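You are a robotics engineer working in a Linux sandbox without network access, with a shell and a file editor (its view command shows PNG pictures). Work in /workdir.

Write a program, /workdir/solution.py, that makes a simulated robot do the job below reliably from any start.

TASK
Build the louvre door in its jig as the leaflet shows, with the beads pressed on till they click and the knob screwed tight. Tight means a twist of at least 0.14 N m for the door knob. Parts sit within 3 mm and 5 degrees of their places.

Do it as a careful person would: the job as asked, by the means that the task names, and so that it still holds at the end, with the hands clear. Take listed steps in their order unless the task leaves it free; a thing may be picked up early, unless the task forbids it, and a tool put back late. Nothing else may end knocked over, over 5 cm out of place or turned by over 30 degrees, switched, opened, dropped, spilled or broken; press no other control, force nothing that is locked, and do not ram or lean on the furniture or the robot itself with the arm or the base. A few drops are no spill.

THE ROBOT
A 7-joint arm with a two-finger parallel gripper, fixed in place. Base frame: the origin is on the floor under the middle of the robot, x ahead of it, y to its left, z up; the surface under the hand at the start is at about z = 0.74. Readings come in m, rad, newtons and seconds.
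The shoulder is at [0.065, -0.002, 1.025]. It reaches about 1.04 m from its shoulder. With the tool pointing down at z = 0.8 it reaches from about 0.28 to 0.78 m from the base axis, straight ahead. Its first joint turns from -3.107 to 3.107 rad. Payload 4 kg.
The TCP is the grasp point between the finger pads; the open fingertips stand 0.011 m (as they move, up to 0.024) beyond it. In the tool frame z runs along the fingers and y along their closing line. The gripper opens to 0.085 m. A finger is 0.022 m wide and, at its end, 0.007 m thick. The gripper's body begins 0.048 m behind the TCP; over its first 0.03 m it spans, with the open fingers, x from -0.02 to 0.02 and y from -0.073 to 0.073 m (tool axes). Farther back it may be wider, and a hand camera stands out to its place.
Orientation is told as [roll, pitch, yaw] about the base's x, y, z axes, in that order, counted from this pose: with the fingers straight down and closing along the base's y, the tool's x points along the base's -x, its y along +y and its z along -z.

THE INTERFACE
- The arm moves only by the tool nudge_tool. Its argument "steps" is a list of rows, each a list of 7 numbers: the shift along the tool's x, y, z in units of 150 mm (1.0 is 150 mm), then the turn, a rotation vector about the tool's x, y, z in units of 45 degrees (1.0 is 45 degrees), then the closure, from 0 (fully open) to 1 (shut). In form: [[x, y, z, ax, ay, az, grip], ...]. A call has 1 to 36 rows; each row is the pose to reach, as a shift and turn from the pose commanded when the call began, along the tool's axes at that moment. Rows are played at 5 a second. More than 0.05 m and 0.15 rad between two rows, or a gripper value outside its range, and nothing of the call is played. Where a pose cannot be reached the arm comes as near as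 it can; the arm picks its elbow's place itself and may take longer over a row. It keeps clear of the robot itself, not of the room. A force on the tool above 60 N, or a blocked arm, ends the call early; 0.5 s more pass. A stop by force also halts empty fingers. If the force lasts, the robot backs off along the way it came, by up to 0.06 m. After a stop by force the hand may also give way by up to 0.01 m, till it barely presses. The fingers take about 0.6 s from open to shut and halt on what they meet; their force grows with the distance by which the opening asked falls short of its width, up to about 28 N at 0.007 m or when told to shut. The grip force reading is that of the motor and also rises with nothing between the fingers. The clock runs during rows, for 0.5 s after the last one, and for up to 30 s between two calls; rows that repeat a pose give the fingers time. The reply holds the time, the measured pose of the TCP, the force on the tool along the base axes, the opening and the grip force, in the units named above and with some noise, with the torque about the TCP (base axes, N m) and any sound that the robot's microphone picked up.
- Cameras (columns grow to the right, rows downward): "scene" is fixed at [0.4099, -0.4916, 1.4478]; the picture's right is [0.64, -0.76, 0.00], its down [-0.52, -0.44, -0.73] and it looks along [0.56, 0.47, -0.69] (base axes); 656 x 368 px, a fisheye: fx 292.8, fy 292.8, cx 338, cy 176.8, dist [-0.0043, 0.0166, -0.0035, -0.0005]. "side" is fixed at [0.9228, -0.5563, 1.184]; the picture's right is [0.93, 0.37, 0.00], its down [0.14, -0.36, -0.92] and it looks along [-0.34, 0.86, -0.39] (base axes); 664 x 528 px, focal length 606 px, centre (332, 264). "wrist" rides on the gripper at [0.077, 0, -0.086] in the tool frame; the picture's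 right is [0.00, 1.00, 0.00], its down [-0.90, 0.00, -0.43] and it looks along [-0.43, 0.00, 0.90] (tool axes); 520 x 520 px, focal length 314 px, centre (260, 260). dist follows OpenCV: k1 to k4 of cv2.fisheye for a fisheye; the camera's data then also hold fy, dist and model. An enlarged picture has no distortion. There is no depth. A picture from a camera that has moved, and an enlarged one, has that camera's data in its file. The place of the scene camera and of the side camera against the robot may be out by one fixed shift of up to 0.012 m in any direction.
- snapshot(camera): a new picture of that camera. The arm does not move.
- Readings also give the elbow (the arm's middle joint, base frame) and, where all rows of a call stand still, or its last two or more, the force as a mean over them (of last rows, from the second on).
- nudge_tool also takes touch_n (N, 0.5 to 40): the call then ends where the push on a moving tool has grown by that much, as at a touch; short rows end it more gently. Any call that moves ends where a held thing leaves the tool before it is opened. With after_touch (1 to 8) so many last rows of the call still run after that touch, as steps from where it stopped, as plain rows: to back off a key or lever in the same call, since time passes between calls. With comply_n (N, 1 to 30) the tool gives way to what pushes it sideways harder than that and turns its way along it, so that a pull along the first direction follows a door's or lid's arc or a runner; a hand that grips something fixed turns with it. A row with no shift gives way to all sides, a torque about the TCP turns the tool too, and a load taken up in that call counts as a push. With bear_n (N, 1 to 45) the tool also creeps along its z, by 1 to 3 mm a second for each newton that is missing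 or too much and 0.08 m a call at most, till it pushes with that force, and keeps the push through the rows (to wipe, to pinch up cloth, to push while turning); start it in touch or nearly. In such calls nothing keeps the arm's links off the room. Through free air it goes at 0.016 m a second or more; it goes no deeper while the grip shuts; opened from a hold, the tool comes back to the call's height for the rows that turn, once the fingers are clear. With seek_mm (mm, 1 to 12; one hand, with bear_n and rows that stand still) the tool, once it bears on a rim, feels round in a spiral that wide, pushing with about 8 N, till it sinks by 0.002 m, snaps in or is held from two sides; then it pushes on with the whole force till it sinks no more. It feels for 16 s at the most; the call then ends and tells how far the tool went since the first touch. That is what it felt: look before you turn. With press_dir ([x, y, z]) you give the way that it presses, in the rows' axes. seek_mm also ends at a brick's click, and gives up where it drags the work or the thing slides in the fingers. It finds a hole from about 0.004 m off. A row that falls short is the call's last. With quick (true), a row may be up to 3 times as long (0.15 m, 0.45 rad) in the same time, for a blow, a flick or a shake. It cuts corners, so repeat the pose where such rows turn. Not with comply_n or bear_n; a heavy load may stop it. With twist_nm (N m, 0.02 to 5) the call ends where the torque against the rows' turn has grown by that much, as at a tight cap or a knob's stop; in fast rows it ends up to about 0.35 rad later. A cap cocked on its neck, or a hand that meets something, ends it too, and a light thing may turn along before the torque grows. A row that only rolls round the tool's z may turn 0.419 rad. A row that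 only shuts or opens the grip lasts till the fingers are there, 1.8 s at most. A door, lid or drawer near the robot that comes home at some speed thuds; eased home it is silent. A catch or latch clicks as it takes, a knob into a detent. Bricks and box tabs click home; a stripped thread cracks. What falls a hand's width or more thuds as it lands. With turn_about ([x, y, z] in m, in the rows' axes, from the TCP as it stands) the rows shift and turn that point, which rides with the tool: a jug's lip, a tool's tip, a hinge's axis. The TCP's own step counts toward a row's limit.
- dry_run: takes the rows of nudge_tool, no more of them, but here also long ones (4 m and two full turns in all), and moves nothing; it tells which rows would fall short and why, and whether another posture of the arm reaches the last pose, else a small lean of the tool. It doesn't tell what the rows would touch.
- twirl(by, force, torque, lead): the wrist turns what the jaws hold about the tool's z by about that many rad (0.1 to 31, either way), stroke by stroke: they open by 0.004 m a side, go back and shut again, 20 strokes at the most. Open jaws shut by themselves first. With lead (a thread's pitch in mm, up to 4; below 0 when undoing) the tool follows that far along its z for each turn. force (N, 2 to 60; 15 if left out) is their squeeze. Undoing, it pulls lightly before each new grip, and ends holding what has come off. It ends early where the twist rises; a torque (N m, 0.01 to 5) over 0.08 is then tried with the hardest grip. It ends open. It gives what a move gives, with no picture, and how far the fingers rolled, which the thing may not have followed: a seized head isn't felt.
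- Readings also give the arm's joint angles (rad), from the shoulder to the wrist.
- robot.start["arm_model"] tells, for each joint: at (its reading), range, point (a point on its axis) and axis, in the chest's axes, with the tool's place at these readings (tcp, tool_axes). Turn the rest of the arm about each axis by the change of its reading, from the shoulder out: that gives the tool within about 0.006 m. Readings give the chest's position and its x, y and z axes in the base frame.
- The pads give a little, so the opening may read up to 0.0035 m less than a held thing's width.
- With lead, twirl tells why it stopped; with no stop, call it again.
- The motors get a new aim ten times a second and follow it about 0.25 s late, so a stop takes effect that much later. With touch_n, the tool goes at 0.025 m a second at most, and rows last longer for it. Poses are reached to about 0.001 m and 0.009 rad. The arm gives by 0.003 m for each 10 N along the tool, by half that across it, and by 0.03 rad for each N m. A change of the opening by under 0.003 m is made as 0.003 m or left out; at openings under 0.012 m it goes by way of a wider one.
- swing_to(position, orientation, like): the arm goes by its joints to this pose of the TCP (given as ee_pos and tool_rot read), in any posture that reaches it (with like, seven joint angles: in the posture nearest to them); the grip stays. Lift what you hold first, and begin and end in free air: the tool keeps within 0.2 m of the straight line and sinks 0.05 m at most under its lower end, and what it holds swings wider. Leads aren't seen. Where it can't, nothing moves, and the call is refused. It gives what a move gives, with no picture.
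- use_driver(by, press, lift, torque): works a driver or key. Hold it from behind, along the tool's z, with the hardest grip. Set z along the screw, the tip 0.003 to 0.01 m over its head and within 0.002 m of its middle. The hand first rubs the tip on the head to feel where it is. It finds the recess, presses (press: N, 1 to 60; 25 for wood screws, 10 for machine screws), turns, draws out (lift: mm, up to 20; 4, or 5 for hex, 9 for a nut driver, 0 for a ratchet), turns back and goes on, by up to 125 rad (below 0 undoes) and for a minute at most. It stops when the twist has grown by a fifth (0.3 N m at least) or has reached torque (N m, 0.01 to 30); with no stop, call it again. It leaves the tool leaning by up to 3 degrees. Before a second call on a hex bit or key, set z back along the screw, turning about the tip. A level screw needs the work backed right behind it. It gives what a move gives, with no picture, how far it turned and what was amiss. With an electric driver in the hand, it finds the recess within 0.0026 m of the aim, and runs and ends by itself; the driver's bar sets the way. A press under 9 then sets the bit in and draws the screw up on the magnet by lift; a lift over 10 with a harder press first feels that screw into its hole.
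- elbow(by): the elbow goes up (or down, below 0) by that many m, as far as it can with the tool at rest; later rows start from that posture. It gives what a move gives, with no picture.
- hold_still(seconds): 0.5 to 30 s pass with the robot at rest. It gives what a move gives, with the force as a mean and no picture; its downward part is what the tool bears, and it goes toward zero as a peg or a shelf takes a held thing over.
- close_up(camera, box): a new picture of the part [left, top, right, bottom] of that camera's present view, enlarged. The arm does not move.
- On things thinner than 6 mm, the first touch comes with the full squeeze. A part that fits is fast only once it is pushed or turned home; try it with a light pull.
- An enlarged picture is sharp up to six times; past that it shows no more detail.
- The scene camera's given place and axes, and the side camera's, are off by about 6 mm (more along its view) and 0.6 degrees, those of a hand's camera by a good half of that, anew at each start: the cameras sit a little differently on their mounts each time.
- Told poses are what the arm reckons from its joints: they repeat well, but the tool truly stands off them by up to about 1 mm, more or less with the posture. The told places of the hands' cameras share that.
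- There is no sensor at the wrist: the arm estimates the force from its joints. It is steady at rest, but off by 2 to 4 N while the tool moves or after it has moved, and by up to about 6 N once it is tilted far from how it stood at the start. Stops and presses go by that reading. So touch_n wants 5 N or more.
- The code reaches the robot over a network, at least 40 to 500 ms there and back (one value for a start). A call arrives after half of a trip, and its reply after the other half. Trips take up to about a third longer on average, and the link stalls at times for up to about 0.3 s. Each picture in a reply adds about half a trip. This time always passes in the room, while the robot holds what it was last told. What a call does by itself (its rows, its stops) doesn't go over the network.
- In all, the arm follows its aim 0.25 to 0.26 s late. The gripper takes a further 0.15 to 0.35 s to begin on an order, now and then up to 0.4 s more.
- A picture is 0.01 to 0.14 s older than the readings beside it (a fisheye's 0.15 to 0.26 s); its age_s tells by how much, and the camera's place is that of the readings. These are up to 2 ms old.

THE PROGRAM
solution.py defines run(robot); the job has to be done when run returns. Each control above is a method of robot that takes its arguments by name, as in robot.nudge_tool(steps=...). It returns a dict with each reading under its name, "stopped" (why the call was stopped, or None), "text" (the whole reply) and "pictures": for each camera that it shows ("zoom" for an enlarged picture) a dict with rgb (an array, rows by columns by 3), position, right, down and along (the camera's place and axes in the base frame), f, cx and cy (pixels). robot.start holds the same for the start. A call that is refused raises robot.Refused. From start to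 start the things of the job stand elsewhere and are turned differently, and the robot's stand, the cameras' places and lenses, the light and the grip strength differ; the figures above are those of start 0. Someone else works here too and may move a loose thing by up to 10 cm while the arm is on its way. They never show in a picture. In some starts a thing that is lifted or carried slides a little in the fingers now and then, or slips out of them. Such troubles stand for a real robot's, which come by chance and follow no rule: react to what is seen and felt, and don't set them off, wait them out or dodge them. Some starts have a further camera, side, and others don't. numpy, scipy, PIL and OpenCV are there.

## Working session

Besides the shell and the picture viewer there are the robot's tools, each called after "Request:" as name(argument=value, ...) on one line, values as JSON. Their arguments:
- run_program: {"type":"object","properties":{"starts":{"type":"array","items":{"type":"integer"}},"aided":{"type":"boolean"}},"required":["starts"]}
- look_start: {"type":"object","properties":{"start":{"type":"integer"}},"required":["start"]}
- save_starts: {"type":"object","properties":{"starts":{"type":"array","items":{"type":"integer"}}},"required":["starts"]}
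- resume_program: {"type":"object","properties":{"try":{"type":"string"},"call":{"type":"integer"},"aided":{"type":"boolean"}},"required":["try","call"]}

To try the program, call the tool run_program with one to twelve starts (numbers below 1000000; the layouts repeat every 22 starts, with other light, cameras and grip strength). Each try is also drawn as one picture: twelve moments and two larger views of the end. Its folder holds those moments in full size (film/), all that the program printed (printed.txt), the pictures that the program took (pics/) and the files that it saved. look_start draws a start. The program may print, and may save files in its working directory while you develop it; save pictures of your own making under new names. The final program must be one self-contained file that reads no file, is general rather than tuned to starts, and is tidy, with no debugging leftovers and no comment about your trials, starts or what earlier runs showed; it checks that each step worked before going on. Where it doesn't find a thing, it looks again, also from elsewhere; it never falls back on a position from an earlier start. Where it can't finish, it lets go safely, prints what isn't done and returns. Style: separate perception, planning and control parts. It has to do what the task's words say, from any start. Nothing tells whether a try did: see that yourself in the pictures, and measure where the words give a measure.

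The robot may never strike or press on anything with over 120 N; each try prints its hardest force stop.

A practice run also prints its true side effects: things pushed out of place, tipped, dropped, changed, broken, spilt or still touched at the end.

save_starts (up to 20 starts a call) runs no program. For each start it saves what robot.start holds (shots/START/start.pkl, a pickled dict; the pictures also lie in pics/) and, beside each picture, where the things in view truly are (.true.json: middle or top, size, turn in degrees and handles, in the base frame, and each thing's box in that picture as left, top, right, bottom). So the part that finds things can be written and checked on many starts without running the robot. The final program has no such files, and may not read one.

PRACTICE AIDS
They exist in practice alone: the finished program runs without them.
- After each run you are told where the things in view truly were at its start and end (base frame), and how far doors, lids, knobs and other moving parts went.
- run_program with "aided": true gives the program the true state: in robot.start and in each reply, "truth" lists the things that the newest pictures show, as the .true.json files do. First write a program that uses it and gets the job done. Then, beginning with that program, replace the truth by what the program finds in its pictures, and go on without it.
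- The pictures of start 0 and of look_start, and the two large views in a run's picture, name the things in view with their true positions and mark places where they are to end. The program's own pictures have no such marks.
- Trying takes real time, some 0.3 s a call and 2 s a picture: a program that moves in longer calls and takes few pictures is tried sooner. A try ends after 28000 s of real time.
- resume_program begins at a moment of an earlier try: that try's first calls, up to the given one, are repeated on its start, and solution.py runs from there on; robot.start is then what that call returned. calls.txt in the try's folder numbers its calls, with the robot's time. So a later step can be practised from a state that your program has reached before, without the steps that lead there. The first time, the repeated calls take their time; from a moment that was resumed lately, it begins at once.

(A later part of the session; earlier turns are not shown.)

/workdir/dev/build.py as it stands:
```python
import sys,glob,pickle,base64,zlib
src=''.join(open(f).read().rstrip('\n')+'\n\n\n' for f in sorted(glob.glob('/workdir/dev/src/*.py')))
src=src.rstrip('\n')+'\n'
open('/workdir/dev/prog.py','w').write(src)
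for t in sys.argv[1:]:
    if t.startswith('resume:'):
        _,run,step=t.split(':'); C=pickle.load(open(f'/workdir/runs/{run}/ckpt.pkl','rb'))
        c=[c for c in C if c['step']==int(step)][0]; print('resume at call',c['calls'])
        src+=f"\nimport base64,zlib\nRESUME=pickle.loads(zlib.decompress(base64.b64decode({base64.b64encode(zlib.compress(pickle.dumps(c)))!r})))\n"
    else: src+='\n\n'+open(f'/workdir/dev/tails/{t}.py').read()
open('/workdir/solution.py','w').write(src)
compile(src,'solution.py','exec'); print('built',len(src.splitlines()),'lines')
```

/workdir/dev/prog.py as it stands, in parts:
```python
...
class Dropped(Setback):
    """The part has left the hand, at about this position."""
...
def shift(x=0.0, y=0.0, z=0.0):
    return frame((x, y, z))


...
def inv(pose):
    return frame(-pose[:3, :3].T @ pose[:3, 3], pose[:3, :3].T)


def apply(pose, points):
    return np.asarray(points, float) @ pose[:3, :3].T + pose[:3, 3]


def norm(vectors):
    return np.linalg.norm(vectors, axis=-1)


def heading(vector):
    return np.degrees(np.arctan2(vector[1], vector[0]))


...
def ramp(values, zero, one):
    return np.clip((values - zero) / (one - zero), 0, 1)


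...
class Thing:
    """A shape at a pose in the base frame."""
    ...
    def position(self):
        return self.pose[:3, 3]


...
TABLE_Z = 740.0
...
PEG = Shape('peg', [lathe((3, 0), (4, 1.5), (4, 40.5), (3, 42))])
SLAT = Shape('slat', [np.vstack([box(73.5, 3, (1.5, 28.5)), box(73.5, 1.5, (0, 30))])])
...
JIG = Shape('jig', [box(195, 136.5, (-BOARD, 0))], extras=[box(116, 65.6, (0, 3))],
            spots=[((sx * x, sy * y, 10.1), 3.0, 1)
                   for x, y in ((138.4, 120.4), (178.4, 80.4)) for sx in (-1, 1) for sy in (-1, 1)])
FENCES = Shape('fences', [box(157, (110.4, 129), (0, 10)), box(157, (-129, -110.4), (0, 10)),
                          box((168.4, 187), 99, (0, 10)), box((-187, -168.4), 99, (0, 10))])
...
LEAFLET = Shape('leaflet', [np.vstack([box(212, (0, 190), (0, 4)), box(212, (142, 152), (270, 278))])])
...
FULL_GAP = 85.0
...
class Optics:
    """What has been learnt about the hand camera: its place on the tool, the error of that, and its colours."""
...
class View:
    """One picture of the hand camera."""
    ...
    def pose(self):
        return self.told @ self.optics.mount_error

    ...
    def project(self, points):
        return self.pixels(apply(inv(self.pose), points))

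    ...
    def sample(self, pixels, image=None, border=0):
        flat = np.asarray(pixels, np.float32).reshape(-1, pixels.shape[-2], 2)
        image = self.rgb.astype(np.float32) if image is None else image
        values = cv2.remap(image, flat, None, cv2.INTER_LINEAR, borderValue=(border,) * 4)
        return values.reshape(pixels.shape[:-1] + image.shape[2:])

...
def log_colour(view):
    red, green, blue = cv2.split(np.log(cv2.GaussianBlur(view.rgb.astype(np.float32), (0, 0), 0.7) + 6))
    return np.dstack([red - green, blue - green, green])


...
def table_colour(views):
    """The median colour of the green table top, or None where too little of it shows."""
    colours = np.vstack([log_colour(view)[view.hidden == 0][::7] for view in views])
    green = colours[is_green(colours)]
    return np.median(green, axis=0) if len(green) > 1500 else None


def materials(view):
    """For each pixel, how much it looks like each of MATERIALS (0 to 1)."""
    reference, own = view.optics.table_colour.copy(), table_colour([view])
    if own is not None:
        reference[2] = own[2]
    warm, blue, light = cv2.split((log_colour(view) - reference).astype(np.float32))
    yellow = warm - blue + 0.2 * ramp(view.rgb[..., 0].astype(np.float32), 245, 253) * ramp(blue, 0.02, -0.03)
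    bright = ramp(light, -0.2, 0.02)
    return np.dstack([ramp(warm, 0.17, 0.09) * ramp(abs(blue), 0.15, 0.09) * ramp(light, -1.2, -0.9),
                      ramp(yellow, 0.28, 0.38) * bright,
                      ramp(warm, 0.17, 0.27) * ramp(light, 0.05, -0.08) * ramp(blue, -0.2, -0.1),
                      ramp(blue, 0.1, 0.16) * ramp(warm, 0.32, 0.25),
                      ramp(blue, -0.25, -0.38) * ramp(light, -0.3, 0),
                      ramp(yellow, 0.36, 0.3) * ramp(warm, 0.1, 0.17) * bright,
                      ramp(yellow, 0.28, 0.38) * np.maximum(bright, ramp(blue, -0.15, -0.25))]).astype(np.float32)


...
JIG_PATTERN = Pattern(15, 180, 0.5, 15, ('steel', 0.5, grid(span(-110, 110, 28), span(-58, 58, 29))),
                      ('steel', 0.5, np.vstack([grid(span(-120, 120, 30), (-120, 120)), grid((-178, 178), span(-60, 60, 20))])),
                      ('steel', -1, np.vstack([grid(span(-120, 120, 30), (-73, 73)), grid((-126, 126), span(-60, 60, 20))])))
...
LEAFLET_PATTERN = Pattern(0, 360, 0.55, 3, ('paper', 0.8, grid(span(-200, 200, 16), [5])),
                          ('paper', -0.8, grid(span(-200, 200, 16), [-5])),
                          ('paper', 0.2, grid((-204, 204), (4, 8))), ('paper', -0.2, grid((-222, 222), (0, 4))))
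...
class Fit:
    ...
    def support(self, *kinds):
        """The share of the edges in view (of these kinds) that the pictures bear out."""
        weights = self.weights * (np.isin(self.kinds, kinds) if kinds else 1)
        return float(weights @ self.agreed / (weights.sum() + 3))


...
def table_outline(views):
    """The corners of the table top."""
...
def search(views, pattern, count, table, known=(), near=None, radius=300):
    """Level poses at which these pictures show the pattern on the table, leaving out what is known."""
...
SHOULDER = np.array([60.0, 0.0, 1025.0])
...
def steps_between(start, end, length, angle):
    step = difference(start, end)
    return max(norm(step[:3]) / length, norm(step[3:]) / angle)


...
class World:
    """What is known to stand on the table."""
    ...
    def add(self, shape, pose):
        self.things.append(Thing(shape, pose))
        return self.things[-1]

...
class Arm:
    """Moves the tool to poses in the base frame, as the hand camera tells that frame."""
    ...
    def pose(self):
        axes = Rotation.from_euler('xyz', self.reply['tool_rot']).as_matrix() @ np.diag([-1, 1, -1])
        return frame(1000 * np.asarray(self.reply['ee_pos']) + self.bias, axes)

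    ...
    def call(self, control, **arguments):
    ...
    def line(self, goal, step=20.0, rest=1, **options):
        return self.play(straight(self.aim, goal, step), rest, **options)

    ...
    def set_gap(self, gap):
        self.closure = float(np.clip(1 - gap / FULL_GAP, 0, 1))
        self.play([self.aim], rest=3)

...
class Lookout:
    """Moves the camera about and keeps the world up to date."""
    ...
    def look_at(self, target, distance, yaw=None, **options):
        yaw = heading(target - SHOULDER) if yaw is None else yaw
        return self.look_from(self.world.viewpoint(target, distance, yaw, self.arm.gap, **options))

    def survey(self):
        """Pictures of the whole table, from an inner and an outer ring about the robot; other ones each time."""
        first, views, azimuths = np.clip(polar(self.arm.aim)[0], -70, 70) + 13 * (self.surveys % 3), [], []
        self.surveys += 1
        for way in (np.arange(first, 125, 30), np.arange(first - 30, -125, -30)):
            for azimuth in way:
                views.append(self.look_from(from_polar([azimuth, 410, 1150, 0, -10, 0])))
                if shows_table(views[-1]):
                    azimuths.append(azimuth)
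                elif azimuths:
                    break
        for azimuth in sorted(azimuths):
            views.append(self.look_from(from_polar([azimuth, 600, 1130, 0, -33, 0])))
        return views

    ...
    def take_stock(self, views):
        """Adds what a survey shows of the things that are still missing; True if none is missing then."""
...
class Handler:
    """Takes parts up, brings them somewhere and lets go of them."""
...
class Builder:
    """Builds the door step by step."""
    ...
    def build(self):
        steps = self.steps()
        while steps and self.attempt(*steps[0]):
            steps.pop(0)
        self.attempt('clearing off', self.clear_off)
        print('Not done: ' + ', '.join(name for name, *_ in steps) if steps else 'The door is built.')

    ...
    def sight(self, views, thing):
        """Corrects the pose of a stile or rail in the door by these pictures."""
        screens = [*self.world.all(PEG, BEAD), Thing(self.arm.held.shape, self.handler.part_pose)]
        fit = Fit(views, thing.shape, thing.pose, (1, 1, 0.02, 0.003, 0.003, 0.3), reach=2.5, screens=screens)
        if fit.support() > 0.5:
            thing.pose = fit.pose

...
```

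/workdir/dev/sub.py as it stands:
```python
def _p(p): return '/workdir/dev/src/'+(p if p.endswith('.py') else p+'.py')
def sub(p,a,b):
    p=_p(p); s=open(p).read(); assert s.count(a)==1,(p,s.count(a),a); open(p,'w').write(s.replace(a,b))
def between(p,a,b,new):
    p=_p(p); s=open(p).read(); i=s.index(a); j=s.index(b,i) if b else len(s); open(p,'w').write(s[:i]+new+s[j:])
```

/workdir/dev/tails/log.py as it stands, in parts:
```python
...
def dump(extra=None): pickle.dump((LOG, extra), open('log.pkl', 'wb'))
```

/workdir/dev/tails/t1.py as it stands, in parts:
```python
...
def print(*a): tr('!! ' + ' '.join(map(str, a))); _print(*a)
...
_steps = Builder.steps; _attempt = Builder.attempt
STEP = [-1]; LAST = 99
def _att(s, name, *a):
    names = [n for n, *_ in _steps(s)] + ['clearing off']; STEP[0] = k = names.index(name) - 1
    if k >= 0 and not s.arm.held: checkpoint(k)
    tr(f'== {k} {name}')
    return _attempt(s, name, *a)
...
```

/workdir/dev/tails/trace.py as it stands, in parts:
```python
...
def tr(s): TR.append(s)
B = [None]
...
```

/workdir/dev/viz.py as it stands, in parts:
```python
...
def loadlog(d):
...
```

View /workdir/tmp/a.png

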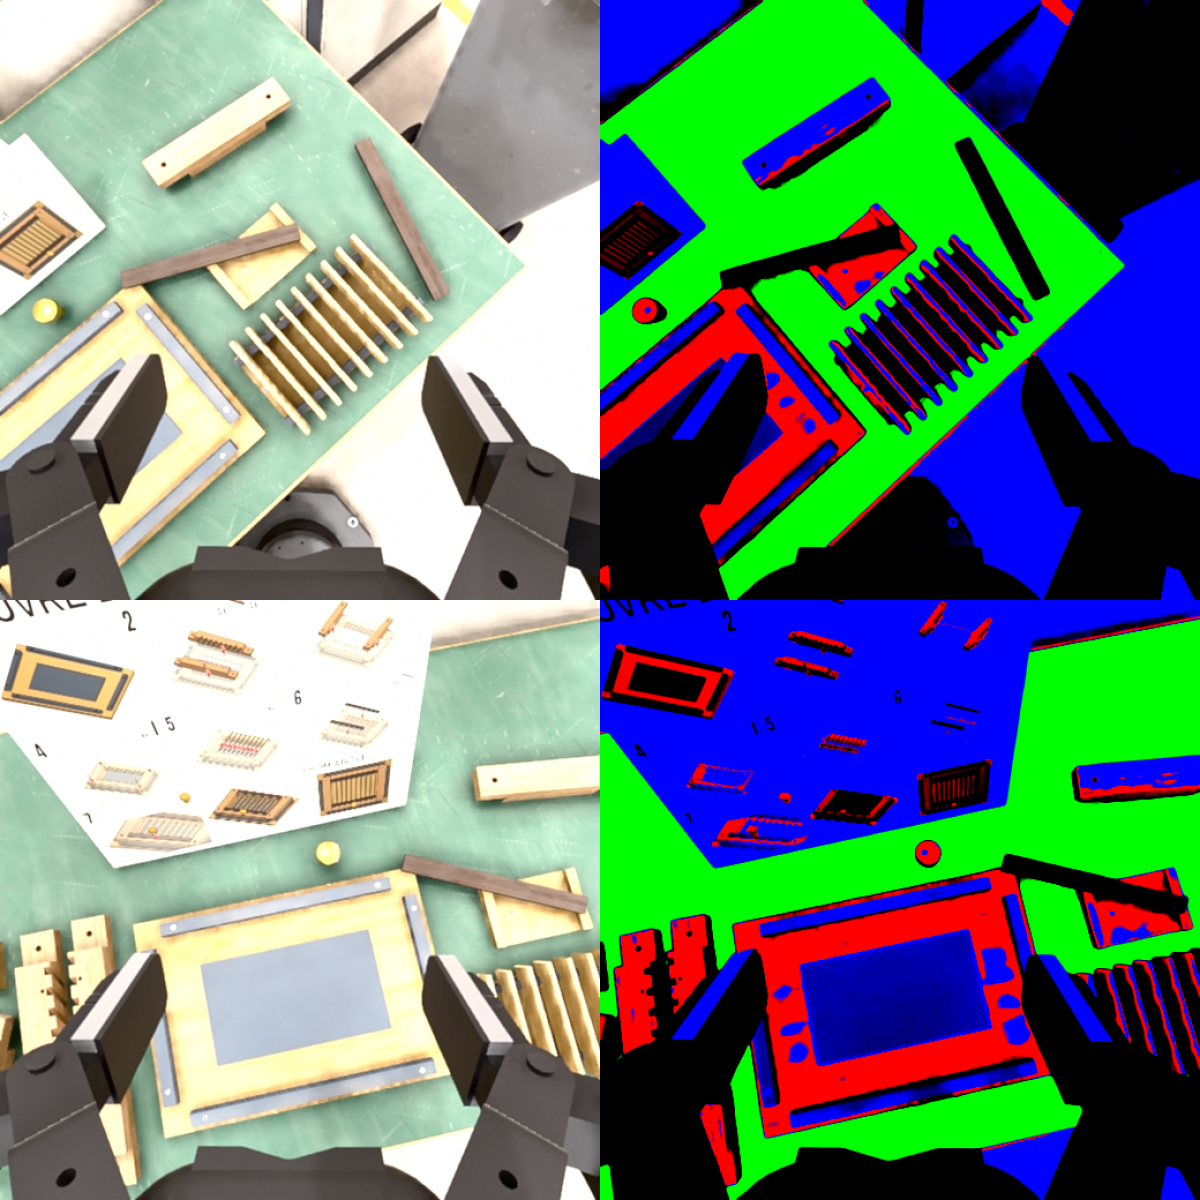

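```bash
cd /workdir; ls -d runs/*/log.pkl | sed 's/runs.//; s/.log.pkl//' | tr '\n' ' '; du -sh runs; df -h . | tail -1; cat dev/truth.py; cat > tmp/c2.py <<'EOF'
import sys,glob; sys.path.insert(0,'dev')
from viz import *
for d in sorted(glob.glob('runs/02[27]_*')+glob.glob('runs/023_*')):
    d=d[5:]; V,X=loadlog(d); J=X['J']
    L=[p for n,p in X['things'] if n=='leaflet']
    P=[];
    for i in range(11):
        v=V[i]
        if not L: break
        pts=apply(L[0],[(x,y,8) for x in range(-190,191,10) for y in (6,9)])
        px=v.project(pts)[None]; ok=v.sample(px,v.hidden,1)[0]==0
        P+= list(np.c_[v.sample(px,(log_colour(v)-V.optics.table_colour).astype(np.float32))[0],v.sample(px)[0]][ok])
    W=[]
    for f in X['fits']:
        if f[2]=='rail' and len(W)<100:
            v=V[f[1][0]]; px=v.project(apply(f[4],[(x,0,30) for x in range(-70,71,3)]))[None]
            W+=list(np.c_[v.sample(px,(log_colour(v)-V.optics.table_colour).astype(np.float32))[0],v.sample(px)[0]][v.sample(px,v.hidden,1)[0]==0])
    print(d,V.optics.table_colour,'paper',np.median(P,0),np.percentile(np.array(P)[:,1],10).round(2),'wood',np.median(W,0))
EOF
python3 tmp/c2.py
```

```text
009_start15 009_start18 009_start4 009_start7 010_start1 011_start1 013_start1 014_start1 015_start1 016_start1 017_start1 018_start0 018_start1 018_start7 019_start0 019_start1 019_start18 019_start7 020_start1 021_start1 022_start10 022_start11 022_start12 022_start13 022_start14 022_start2 022_start3 022_start4 022_start5 022_start6 022_start8 022_start9 023_start11 023_start14 024_start14 025_start14 026_start14 027_start12 027_start16 027_start17 027_start18 027_start19 027_start20 027_start21 027_start4 027_start5 027_start6 027_start7 027_start9 3.1G	runs
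/dev/vda        252G  4.7G   77G   6% /
import json,glob,numpy as np,pickle
def things(s):
    T={}
    for f in sorted(glob.glob(f'/workdir/shots/{s}/pics/*.true.json')):
        for t in json.load(open(f))['things']:
            p=t['centre']; T[(t['name'],round(p[0],3),round(p[1],3))]=t
    return list(T.values())
def start(s): return pickle.load(open(f'/workdir/shots/{s}/start.pkl','rb'))
if __name__=='__main__':
  for s in range(22):
    st=start(s); T=things(s)
    sl=[t['centre'] for t in T if 'slat' in t['name']]; pg=[t['centre'] for t in T if 'peg' in t['name']]
    print(s,np.round(st['ee_pos'],2),list(st['pictures'])[2:],np.round(st['chest position'],2),'slats',np.round(np.mean(sl,0)[:2],2) if sl else '',[t['yaw'] for t in T if 'slat' in t['name']][:1],'pegs',np.round(np.mean(pg,0)[:2],2) if pg else '','|',' '.join(f"{t['name'].split()[-1] if 'stile' not in t['name'] else t['name'][:1]+'st'}({t['centre'][0]:.2f},{t['centre'][1]:.2f},{t['yaw']:.0f})" for t in T if 'slat' not in t['name'] and 'peg' not in t['name']))
022_start10 [-0.21 -0.12  4.93] paper [  0.25   0.08   0.28 184.04 177.52 170.31] 0.06 wood [  0.44  -0.15   0.14 193.55 153.74 119.83]
022_start11 [-0.22 -0.18  5.09] paper [  0.23   0.08   0.21 199.23 196.75 177.12] -0.01 wood [  0.41  -0.11   0.16 226.08 185.02 135.97]
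022_start12 [-0.25 -0.15  5.08] paper [  0.24   0.08   0.29 208.77 210.47 196.48] 0.05 wood [  0.42  -0.11   0.14 211.77 179.19 137.58]
022_start13 [-0.2  -0.13  5.19] paper [  0.23   0.06   0.23 231.98 224.64 210.9 ] -0.12 wood [  0.41  -0.11   0.14 246.45 201.03 156.39]
022_start14 [-0.21 -0.12  4.93] paper [  0.26   0.08   0.29 187.48 178.16 171.55] 0.01 wood [  0.44  -0.12   0.34 240.09 187.31 146.49]
022_start2 [-0.28 -0.11  4.95] paper [  0.28   0.07   0.2  170.61 171.46 164.86] -0.04 wood [  0.45  -0.13   0.17 192.65 159.96 125.77]
022_start3 [-0.2  -0.1   5.04] paper [  0.26   0.05   0.16 202.   181.8  162.56] -0.13 wood [  0.43  -0.13   0.23 236.37 186.99 143.98]
022_start4 [-0.26 -0.14  4.84] paper [  0.26   0.08   0.28 163.81 163.77 152.85] -0.04 wood nan
022_start5 [-0.17 -0.17  4.99] paper [  0.26   0.06   0.22 213.33 187.4  164.71] -0.09 wood [  0.43  -0.12   0.18 220.76 169.61 125.9 ]
022_start6 [-0.24 -0.09  5.1 ] paper [  0.25   0.06   0.15 195.45 192.41 184.3 ] -0.09 wood nan
022_start8 [-0.22 -0.17  5.  ] paper [  0.26   0.08   0.35 220.3  212.17 195.92] 0.06 wood [  0.44  -0.13   0.27 234.58 188.12 137.27]
022_start9 [-0.2  -0.14  5.02] paper [  0.25   0.07   0.28 204.41 195.81 182.74] 0.06 wood [  0.42  -0.12   0.04 179.35 152.   128.44]
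023_start11 [-0.22 -0.18  5.11] paper [  0.23   0.07   0.22 203.25 200.4  180.32] 0.0 wood [  0.41  -0.11   0.1  215.21 176.92 130.38]
023_start14 [-0.21 -0.12  4.94] paper [  0.26   0.08   0.28 190.16 180.99 173.16] 0.01 wood [  0.44  -0.12   0.33 238.34 186.58 144.59]
027_start12 [-0.25 -0.15  5.04] paper [  0.24   0.08   0.29 200.8  202.25 188.23] 0.06 wood [  0.42  -0.11   0.18 212.79 178.49 135.34]
027_start16 [-0.24 -0.15  4.86] paper [  0.27   0.09   0.34 182.72 177.45 167.55] 0.07 wood [  0.45  -0.12   0.17 182.74 146.94 110.03]
027_start17 [-0.26 -0.16  4.98] paper [  0.26   0.08   0.24 183.45 183.24 167.72] -0.06 wood [  0.43  -0.12   0.21 207.09 174.05 130.22]
027_start18 [-0.2  -0.14  5.34] paper [  0.21   0.1    0.19 254.14 253.48 240.83] -0.03 wood [  0.3   -0.12   0.12 254.53 228.97 178.7 ]
027_start19 [-0.24 -0.16  4.76] paper [  0.28   0.09   0.36 170.09 163.79 152.52] -0.11 wood [  0.45  -0.13   0.17 163.09 131.5   96.98]
027_start20 [-0.28 -0.07  5.  ] paper [  0.26   0.06   0.22 176.23 180.71 178.1 ] -0.05 wood [  0.44  -0.14   0.07 179.63 153.61 123.62]
027_start21 [-0.23 -0.1   4.93] paper [  0.26   0.08   0.3  189.61 182.43 177.28] -0.11 wood [  0.44  -0.14   0.08 178.45 143.26 114.02]
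027_start4 [-0.26 -0.14  4.86] paper [  0.26   0.08   0.26 165.7  166.58 155.64] -0.04 wood [  0.43  -0.12   0.14 169.6  141.78 107.19]
027_start5 [-0.17 -0.17  5.  ] paper [  0.26   0.07   0.2  208.74 175.97 143.59] -0.11 wood [  0.43  -0.12   0.17 221.54 169.79 125.22]
027_start6 [-0.24 -0.09  5.07] paper [  0.25   0.06   0.23 203.15 203.2  194.31] -0.09 wood [  0.42  -0.12   0.12 209.49 174.54 138.68]
027_start7 [-0.17 -0.22  4.91] paper [  0.26   0.09   0.31 198.27 182.39 161.13] -0.03 wood [  0.43  -0.13   0.24 218.99 165.43 114.19]
027_start9 [-0.2  -0.14  5.01] paper [  0.25   0.08   0.28 203.98 194.41 181.53] 0.06 wood [  0.42  -0.12   0.22 224.84 180.84 136.9 ]
numpy/_core/fromnumeric.py:3860: RuntimeWarning: Mean of empty slice.
  return _methods._mean(a, axis=axis, dtype=dtype,
numpy/_core/_methods.py:144: RuntimeWarning: invalid value encountered in scalar divide
  ret = ret.dtype.type(ret / rcount)
```

```bash
cd /workdir; python3 - <<'EOF'
import sys; sys.path.insert(0,'dev')
from sub import *
sub('20_perception','''    bright = ramp(light, -0.2, 0.02)
''','''    bright, burnt_out = ramp(light, -0.2, 0.02), ramp(view.rgb[..., :2].min(2).astype(np.float32), 243, 252)
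''')
sub('20_perception',"ramp(yellow, 0.28, 0.38) * bright,\n","np.maximum(ramp(yellow, 0.28, 0.38) * bright, burnt_out),\n")
sub('20_perception',"ramp(yellow, 0.28, 0.38) * np.maximum(bright, ramp(blue, -0.15, -0.25))]).astype(np.float32)","np.maximum(ramp(yellow, 0.28, 0.38) * np.maximum(bright, ramp(blue, -0.15, -0.25)), burnt_out)\n                      ]).astype(np.float32)")
EOF
python3 dev/build.py log trace t1
cat > tmp/reg.py <<'EOF'
# survey perception at other exposures
import sys,glob; sys.path.insert(0,'dev')
from viz import *
from multiprocessing import Pool
cv2.setNumThreads(1)
def one(a):
    d,level=a
    V,X=loadlog(d); n=min(f[1][0] for f in X['fits']); raw=V.raw
    g=np.exp(level-V.optics.table_colour[2]) if level else 1
    o=Optics(); o.mount_error=V.optics.mount_error
    views=[View(dict(p,rgb=np.clip(cv2.imdecode(p['png'],1)*float(g),0,255).astype(np.uint8)),p['gap']*1000,o) for p in raw[:n]]
    o.table_colour=table_colour(views)
    w=World(); 
    try:
        w.table=table_outline(views)
        w.things=[Thing(LEAFLET,p) for p in search(views,LEAFLET_PATTERN,1,w.table)]
        found=search(views,JIG_PATTERN,1,w.table,w.things)
        je=norm(found[0][:2,3]-X['J'][:2,3]) if found else -1
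        w.add(JIG,X['J']); w.add(FENCES,X['J'])
        Lookout(None,w).take_stock(views)
    except Exception as e: return d,level,repr(e),[]
    return d,level,je,[(t.shape.name,t.position[:2]) for t in w.things if t.shape not in(SLAT,PEG,JIG,FENCES)]
runs=[d[5:] for d in sorted(glob.glob('runs/027_*')+glob.glob('runs/022_start[238]')+glob.glob('runs/022_start1[0134]'))] if len(sys.argv)<3 else sys.argv[2:]
levels=[0]+[float(x) for x in sys.argv[1].split(',')]
with Pool(2) as P:
    for d,level,je,T in P.imap(one,[(d,l) for d in runs for l in levels]):
        if not level: ref=T; print(d,len(T),'jig',np.round(je,1),flush=True); continue
        miss=[n for n,p in ref if not any(m==n and norm(p-q)<12 for m,q in T)]
        print('   ',level,len(T),'jig',je if isinstance(je,str) else np.round(je,1),'missing',miss,flush=True)
EOF
time OMP_NUM_THREADS=1 python3 tmp/reg.py 4.55,5.33,5.45
```

```text
built 1730 lines
022_start10 11 jig 2.3
    4.55 11 jig 2.3 missing []
    5.33 11 jig 2.3 missing []
    5.45 11 jig 1.9 missing []
022_start11 11 jig 1.8
    4.55 11 jig 2.6 missing []
    5.33 11 jig 1.8 missing []
    5.45 11 jig 1.8 missing []
022_start13 11 jig 2.5
    4.55 11 jig 2.5 missing []
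    5.33 11 jig 2.5 missing []
    5.45 11 jig 3.4 missing []
022_start14 11 jig 2.7
    4.55 11 jig 2.7 missing []
    5.33 11 jig 2.7 missing []
    5.45 11 jig 4.0 missing []
022_start2 11 jig 3.0
    4.55 11 jig 3.0 missing []
    5.33 11 jig 3.0 missing []
    5.45 11 jig 2.5 missing []
022_start3 11 jig 2.7
    4.55 11 jig 3.6 missing []
    5.33 11 jig 2.7 missing []
    5.45 11 jig 4.9 missing []
022_start8 11 jig 2.0
    4.55 11 jig 2.0 missing []
    5.33 11 jig 0.6 missing []
    5.45 11 jig 2.2 missing []
027_start12 11 jig 1.5
    4.55 11 jig 1.5 missing []
    5.33 11 jig 1.5 missing []
    5.45 11 jig 1.5 missing []
027_start16 11 jig 2.3
    4.55 11 jig 2.3 missing []
    5.33 11 jig 2.5 missing []
    5.45 11 jig 2.4 missing []
027_start17 11 jig 2.4
    4.55 11 jig 2.4 missing []
    5.33 11 jig 2.4 missing []
    5.45 11 jig 1.0 missing []
027_start18 11 jig 1.5
    4.55 6 jig 1.5 missing ['slat rack', 'knob stile', 'knob stile', 'rail', 'rail', 'bead rest']
    5.33 11 jig 1.5 missing []
    5.45 11 jig 1.6 missing []
027_start19 11 jig 1.8
    4.55 11 jig 1.8 missing []
    5.33 11 jig 0.7 missing []
    5.45 11 jig 2.7 missing []
027_start20 11 jig 3.3
    4.55 11 jig 3.3 missing []
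    5.33 11 jig 3.3 missing []
    5.45 11 jig 3.3 missing []
027_start21 11 jig 2.3
    4.55 11 jig 3.3 missing []
    5.33 11 jig 3.6 missing []
    5.45 11 jig 3.3 missing []
027_start4 11 jig 2.4
    4.55 11 jig 2.4 missing []
    5.33 11 jig 1.9 missing []
    5.45 11 jig 4.1 missing []
027_start5 11 jig 2.9
    4.55 11 jig 2.9 missing []
    5.33 11 jig 2.9 missing []
    5.45 11 jig 2.9 missing []
027_start6 11 jig 2.4
    4.55 11 jig 2.4 missing []
    5.33 11 jig 2.4 missing []
    5.45 11 jig 3.3 missing []
027_start7 11 jig 0.8
    4.55 11 jig 2.2 missing []
    5.33 11 jig 1.4 missing []
    5.45 11 jig 1.3 missing []
027_start9 11 jig 2.6
    4.55 11 jig 2.6 missing []
    5.33 11 jig 2.6 missing []
    5.45 11 jig 2.0 missing []
real	7m51.035s
user	15m2.346s
sys	0m17.242s
```

```bash
cd /workdir; python3 - <<'EOF'
import sys; sys.path.insert(0,'dev')
from sub import *
sub('54_builder','''        if fit.support() > 0.5:
            thing.pose = fit.pose''','''        if fit.support() > 0.5 and steps_between(thing.pose, fit.pose, 2.4, 1.5) < 1:
            thing.pose = fit.pose''')
sub('50_lookout','''    def survey(self):''','''    def look_round(self, target, distance):
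        """Pictures of one spot from four sides."""
        outward = heading(target - SHOULDER)
        return [self.look_at(target, distance, outward + aside, slant=slant, tilt=tilt)
                for aside, slant, tilt in ((90, 12, 10), (0, 14, 0), (0, 2, -26), (-90, 12, 10))]

    def survey(self):''')
EOF
cat > dev/tails/drop.py <<'EOF'
# practice only: lets go of a carried part after a random way
RNG = [None]; BUDGET = [None]; WANT = [lambda name: None]
_play0 = Arm.play
def _play(s, poses, rest=1, **o):
    poses = list(poses)
    if s.held and BUDGET[0] is not None and 'bear_n' not in o:
        prev = s.aim
        for k, p in enumerate(poses):
            BUDGET[0] -= norm(p[:3, 3] - prev[:3, 3]); prev = p
            if BUDGET[0] < 0:
                BUDGET[0] = None; lost, s.held = s.held, None
                go = (poses + [poses[-1]] * 4)[:k + 4]
                if k > 24: _play0(s, go[:k - 8], 0, **o); go = go[k - 8:]; k = 8
                if 'touch_n' in o: go = go[:k + 1] + [go[k]] * 3
                rows = s.rows(go); c = float(np.clip(1 - (s.gap + 5) / FULL_GAP, 0, 1))
                for r in rows[max(k - 1, 0):]: r[6] = c
                s.call('nudge_tool', steps=rows, **o); s.aim = s.pose; s.closure = c
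                at = apply(s.pose, lost.position)
                s.line(shift(z=12) @ s.aim)
                tr(f'  PROVOKED {lost.shape.name} at {apply(inv(B[0].jig), at).round()}')
                raise Dropped(lost.shape.name, at)
    return _play0(s, poses, rest, **o)
Arm.play = _play
_take1 = Handler.take
def _take_d(s, thing, grip):
    if RNG[0] is None: RNG[0] = np.random.default_rng(int(abs(s.arm.pose[:3, 3]).sum() * 1000) % 100000)
    BUDGET[0] = WANT[0](thing.shape.name)
    return _take1(s, thing, grip)
Handler.take = _take_d
EOF
cat > dev/tails/x4.py <<'EOF'
CASES = []
PLAN = {}
def _want(name):
    r = RNG[0]; k = STEP[0]
    if not PLAN:
        PLAN['big'] = r.random() < 0.3
        PLAN['slats'] = set(r.choice(np.arange(8, 17), 4, replace=False))
    if k < 4: return r.uniform(20, 520) if PLAN['big'] else None
    if k < 8: return r.uniform(10, 520) if k >= 5 else None
    if k < 17: return r.uniform(20, 480) if k in PLAN['slats'] else None
    return r.uniform(20, 400)
WANT[0] = _want
def _att2(s, name, step, *a):
    names = [n for n, *_ in _steps(s)] + ['clearing off']; STEP[0] = k = names.index(name) - 1
    tr(f'== {k} {name}')
    if k == 4 and PLAN['big'] or k == 20: return False
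    for _ in range(2):
        try:
            if s.arm.held: s.arm.held = None; s.arm.set_gap(s.arm.gap + 10); s.arm.line(shift(z=40) @ s.arm.aim)
            step(*a); return True
        except Dropped as d:
            print(name, d); t = s.handler.taken
            try:
                s.arm.set_gap(0)
                vs = s.lookout.look_round(np.r_[d.position[:2], TABLE_Z + 25], 240 + t.shape.high[0])
                CASES.append(dict(name=t.shape.name, at=d.position, views=[v.index for v in vs], things=[(t.shape.name, t.pose) for t in s.world.things], table=s.world.table))
                pickle.dump(CASES, open('cases.pkl', 'wb'))
            except Setback as e: print('views', e)
            return True
        except (Setback, RuntimeError, KeyError) as e:
            print(name, repr(e)); s.world.things = [t for t in s.world.things if not (t.astray and t.shape in (SLAT, PEG))]
    return True
Builder.attempt = _att2
EOF
python3 dev/build.py log trace t1 drop x4
```

```text
built 1802 lines
```

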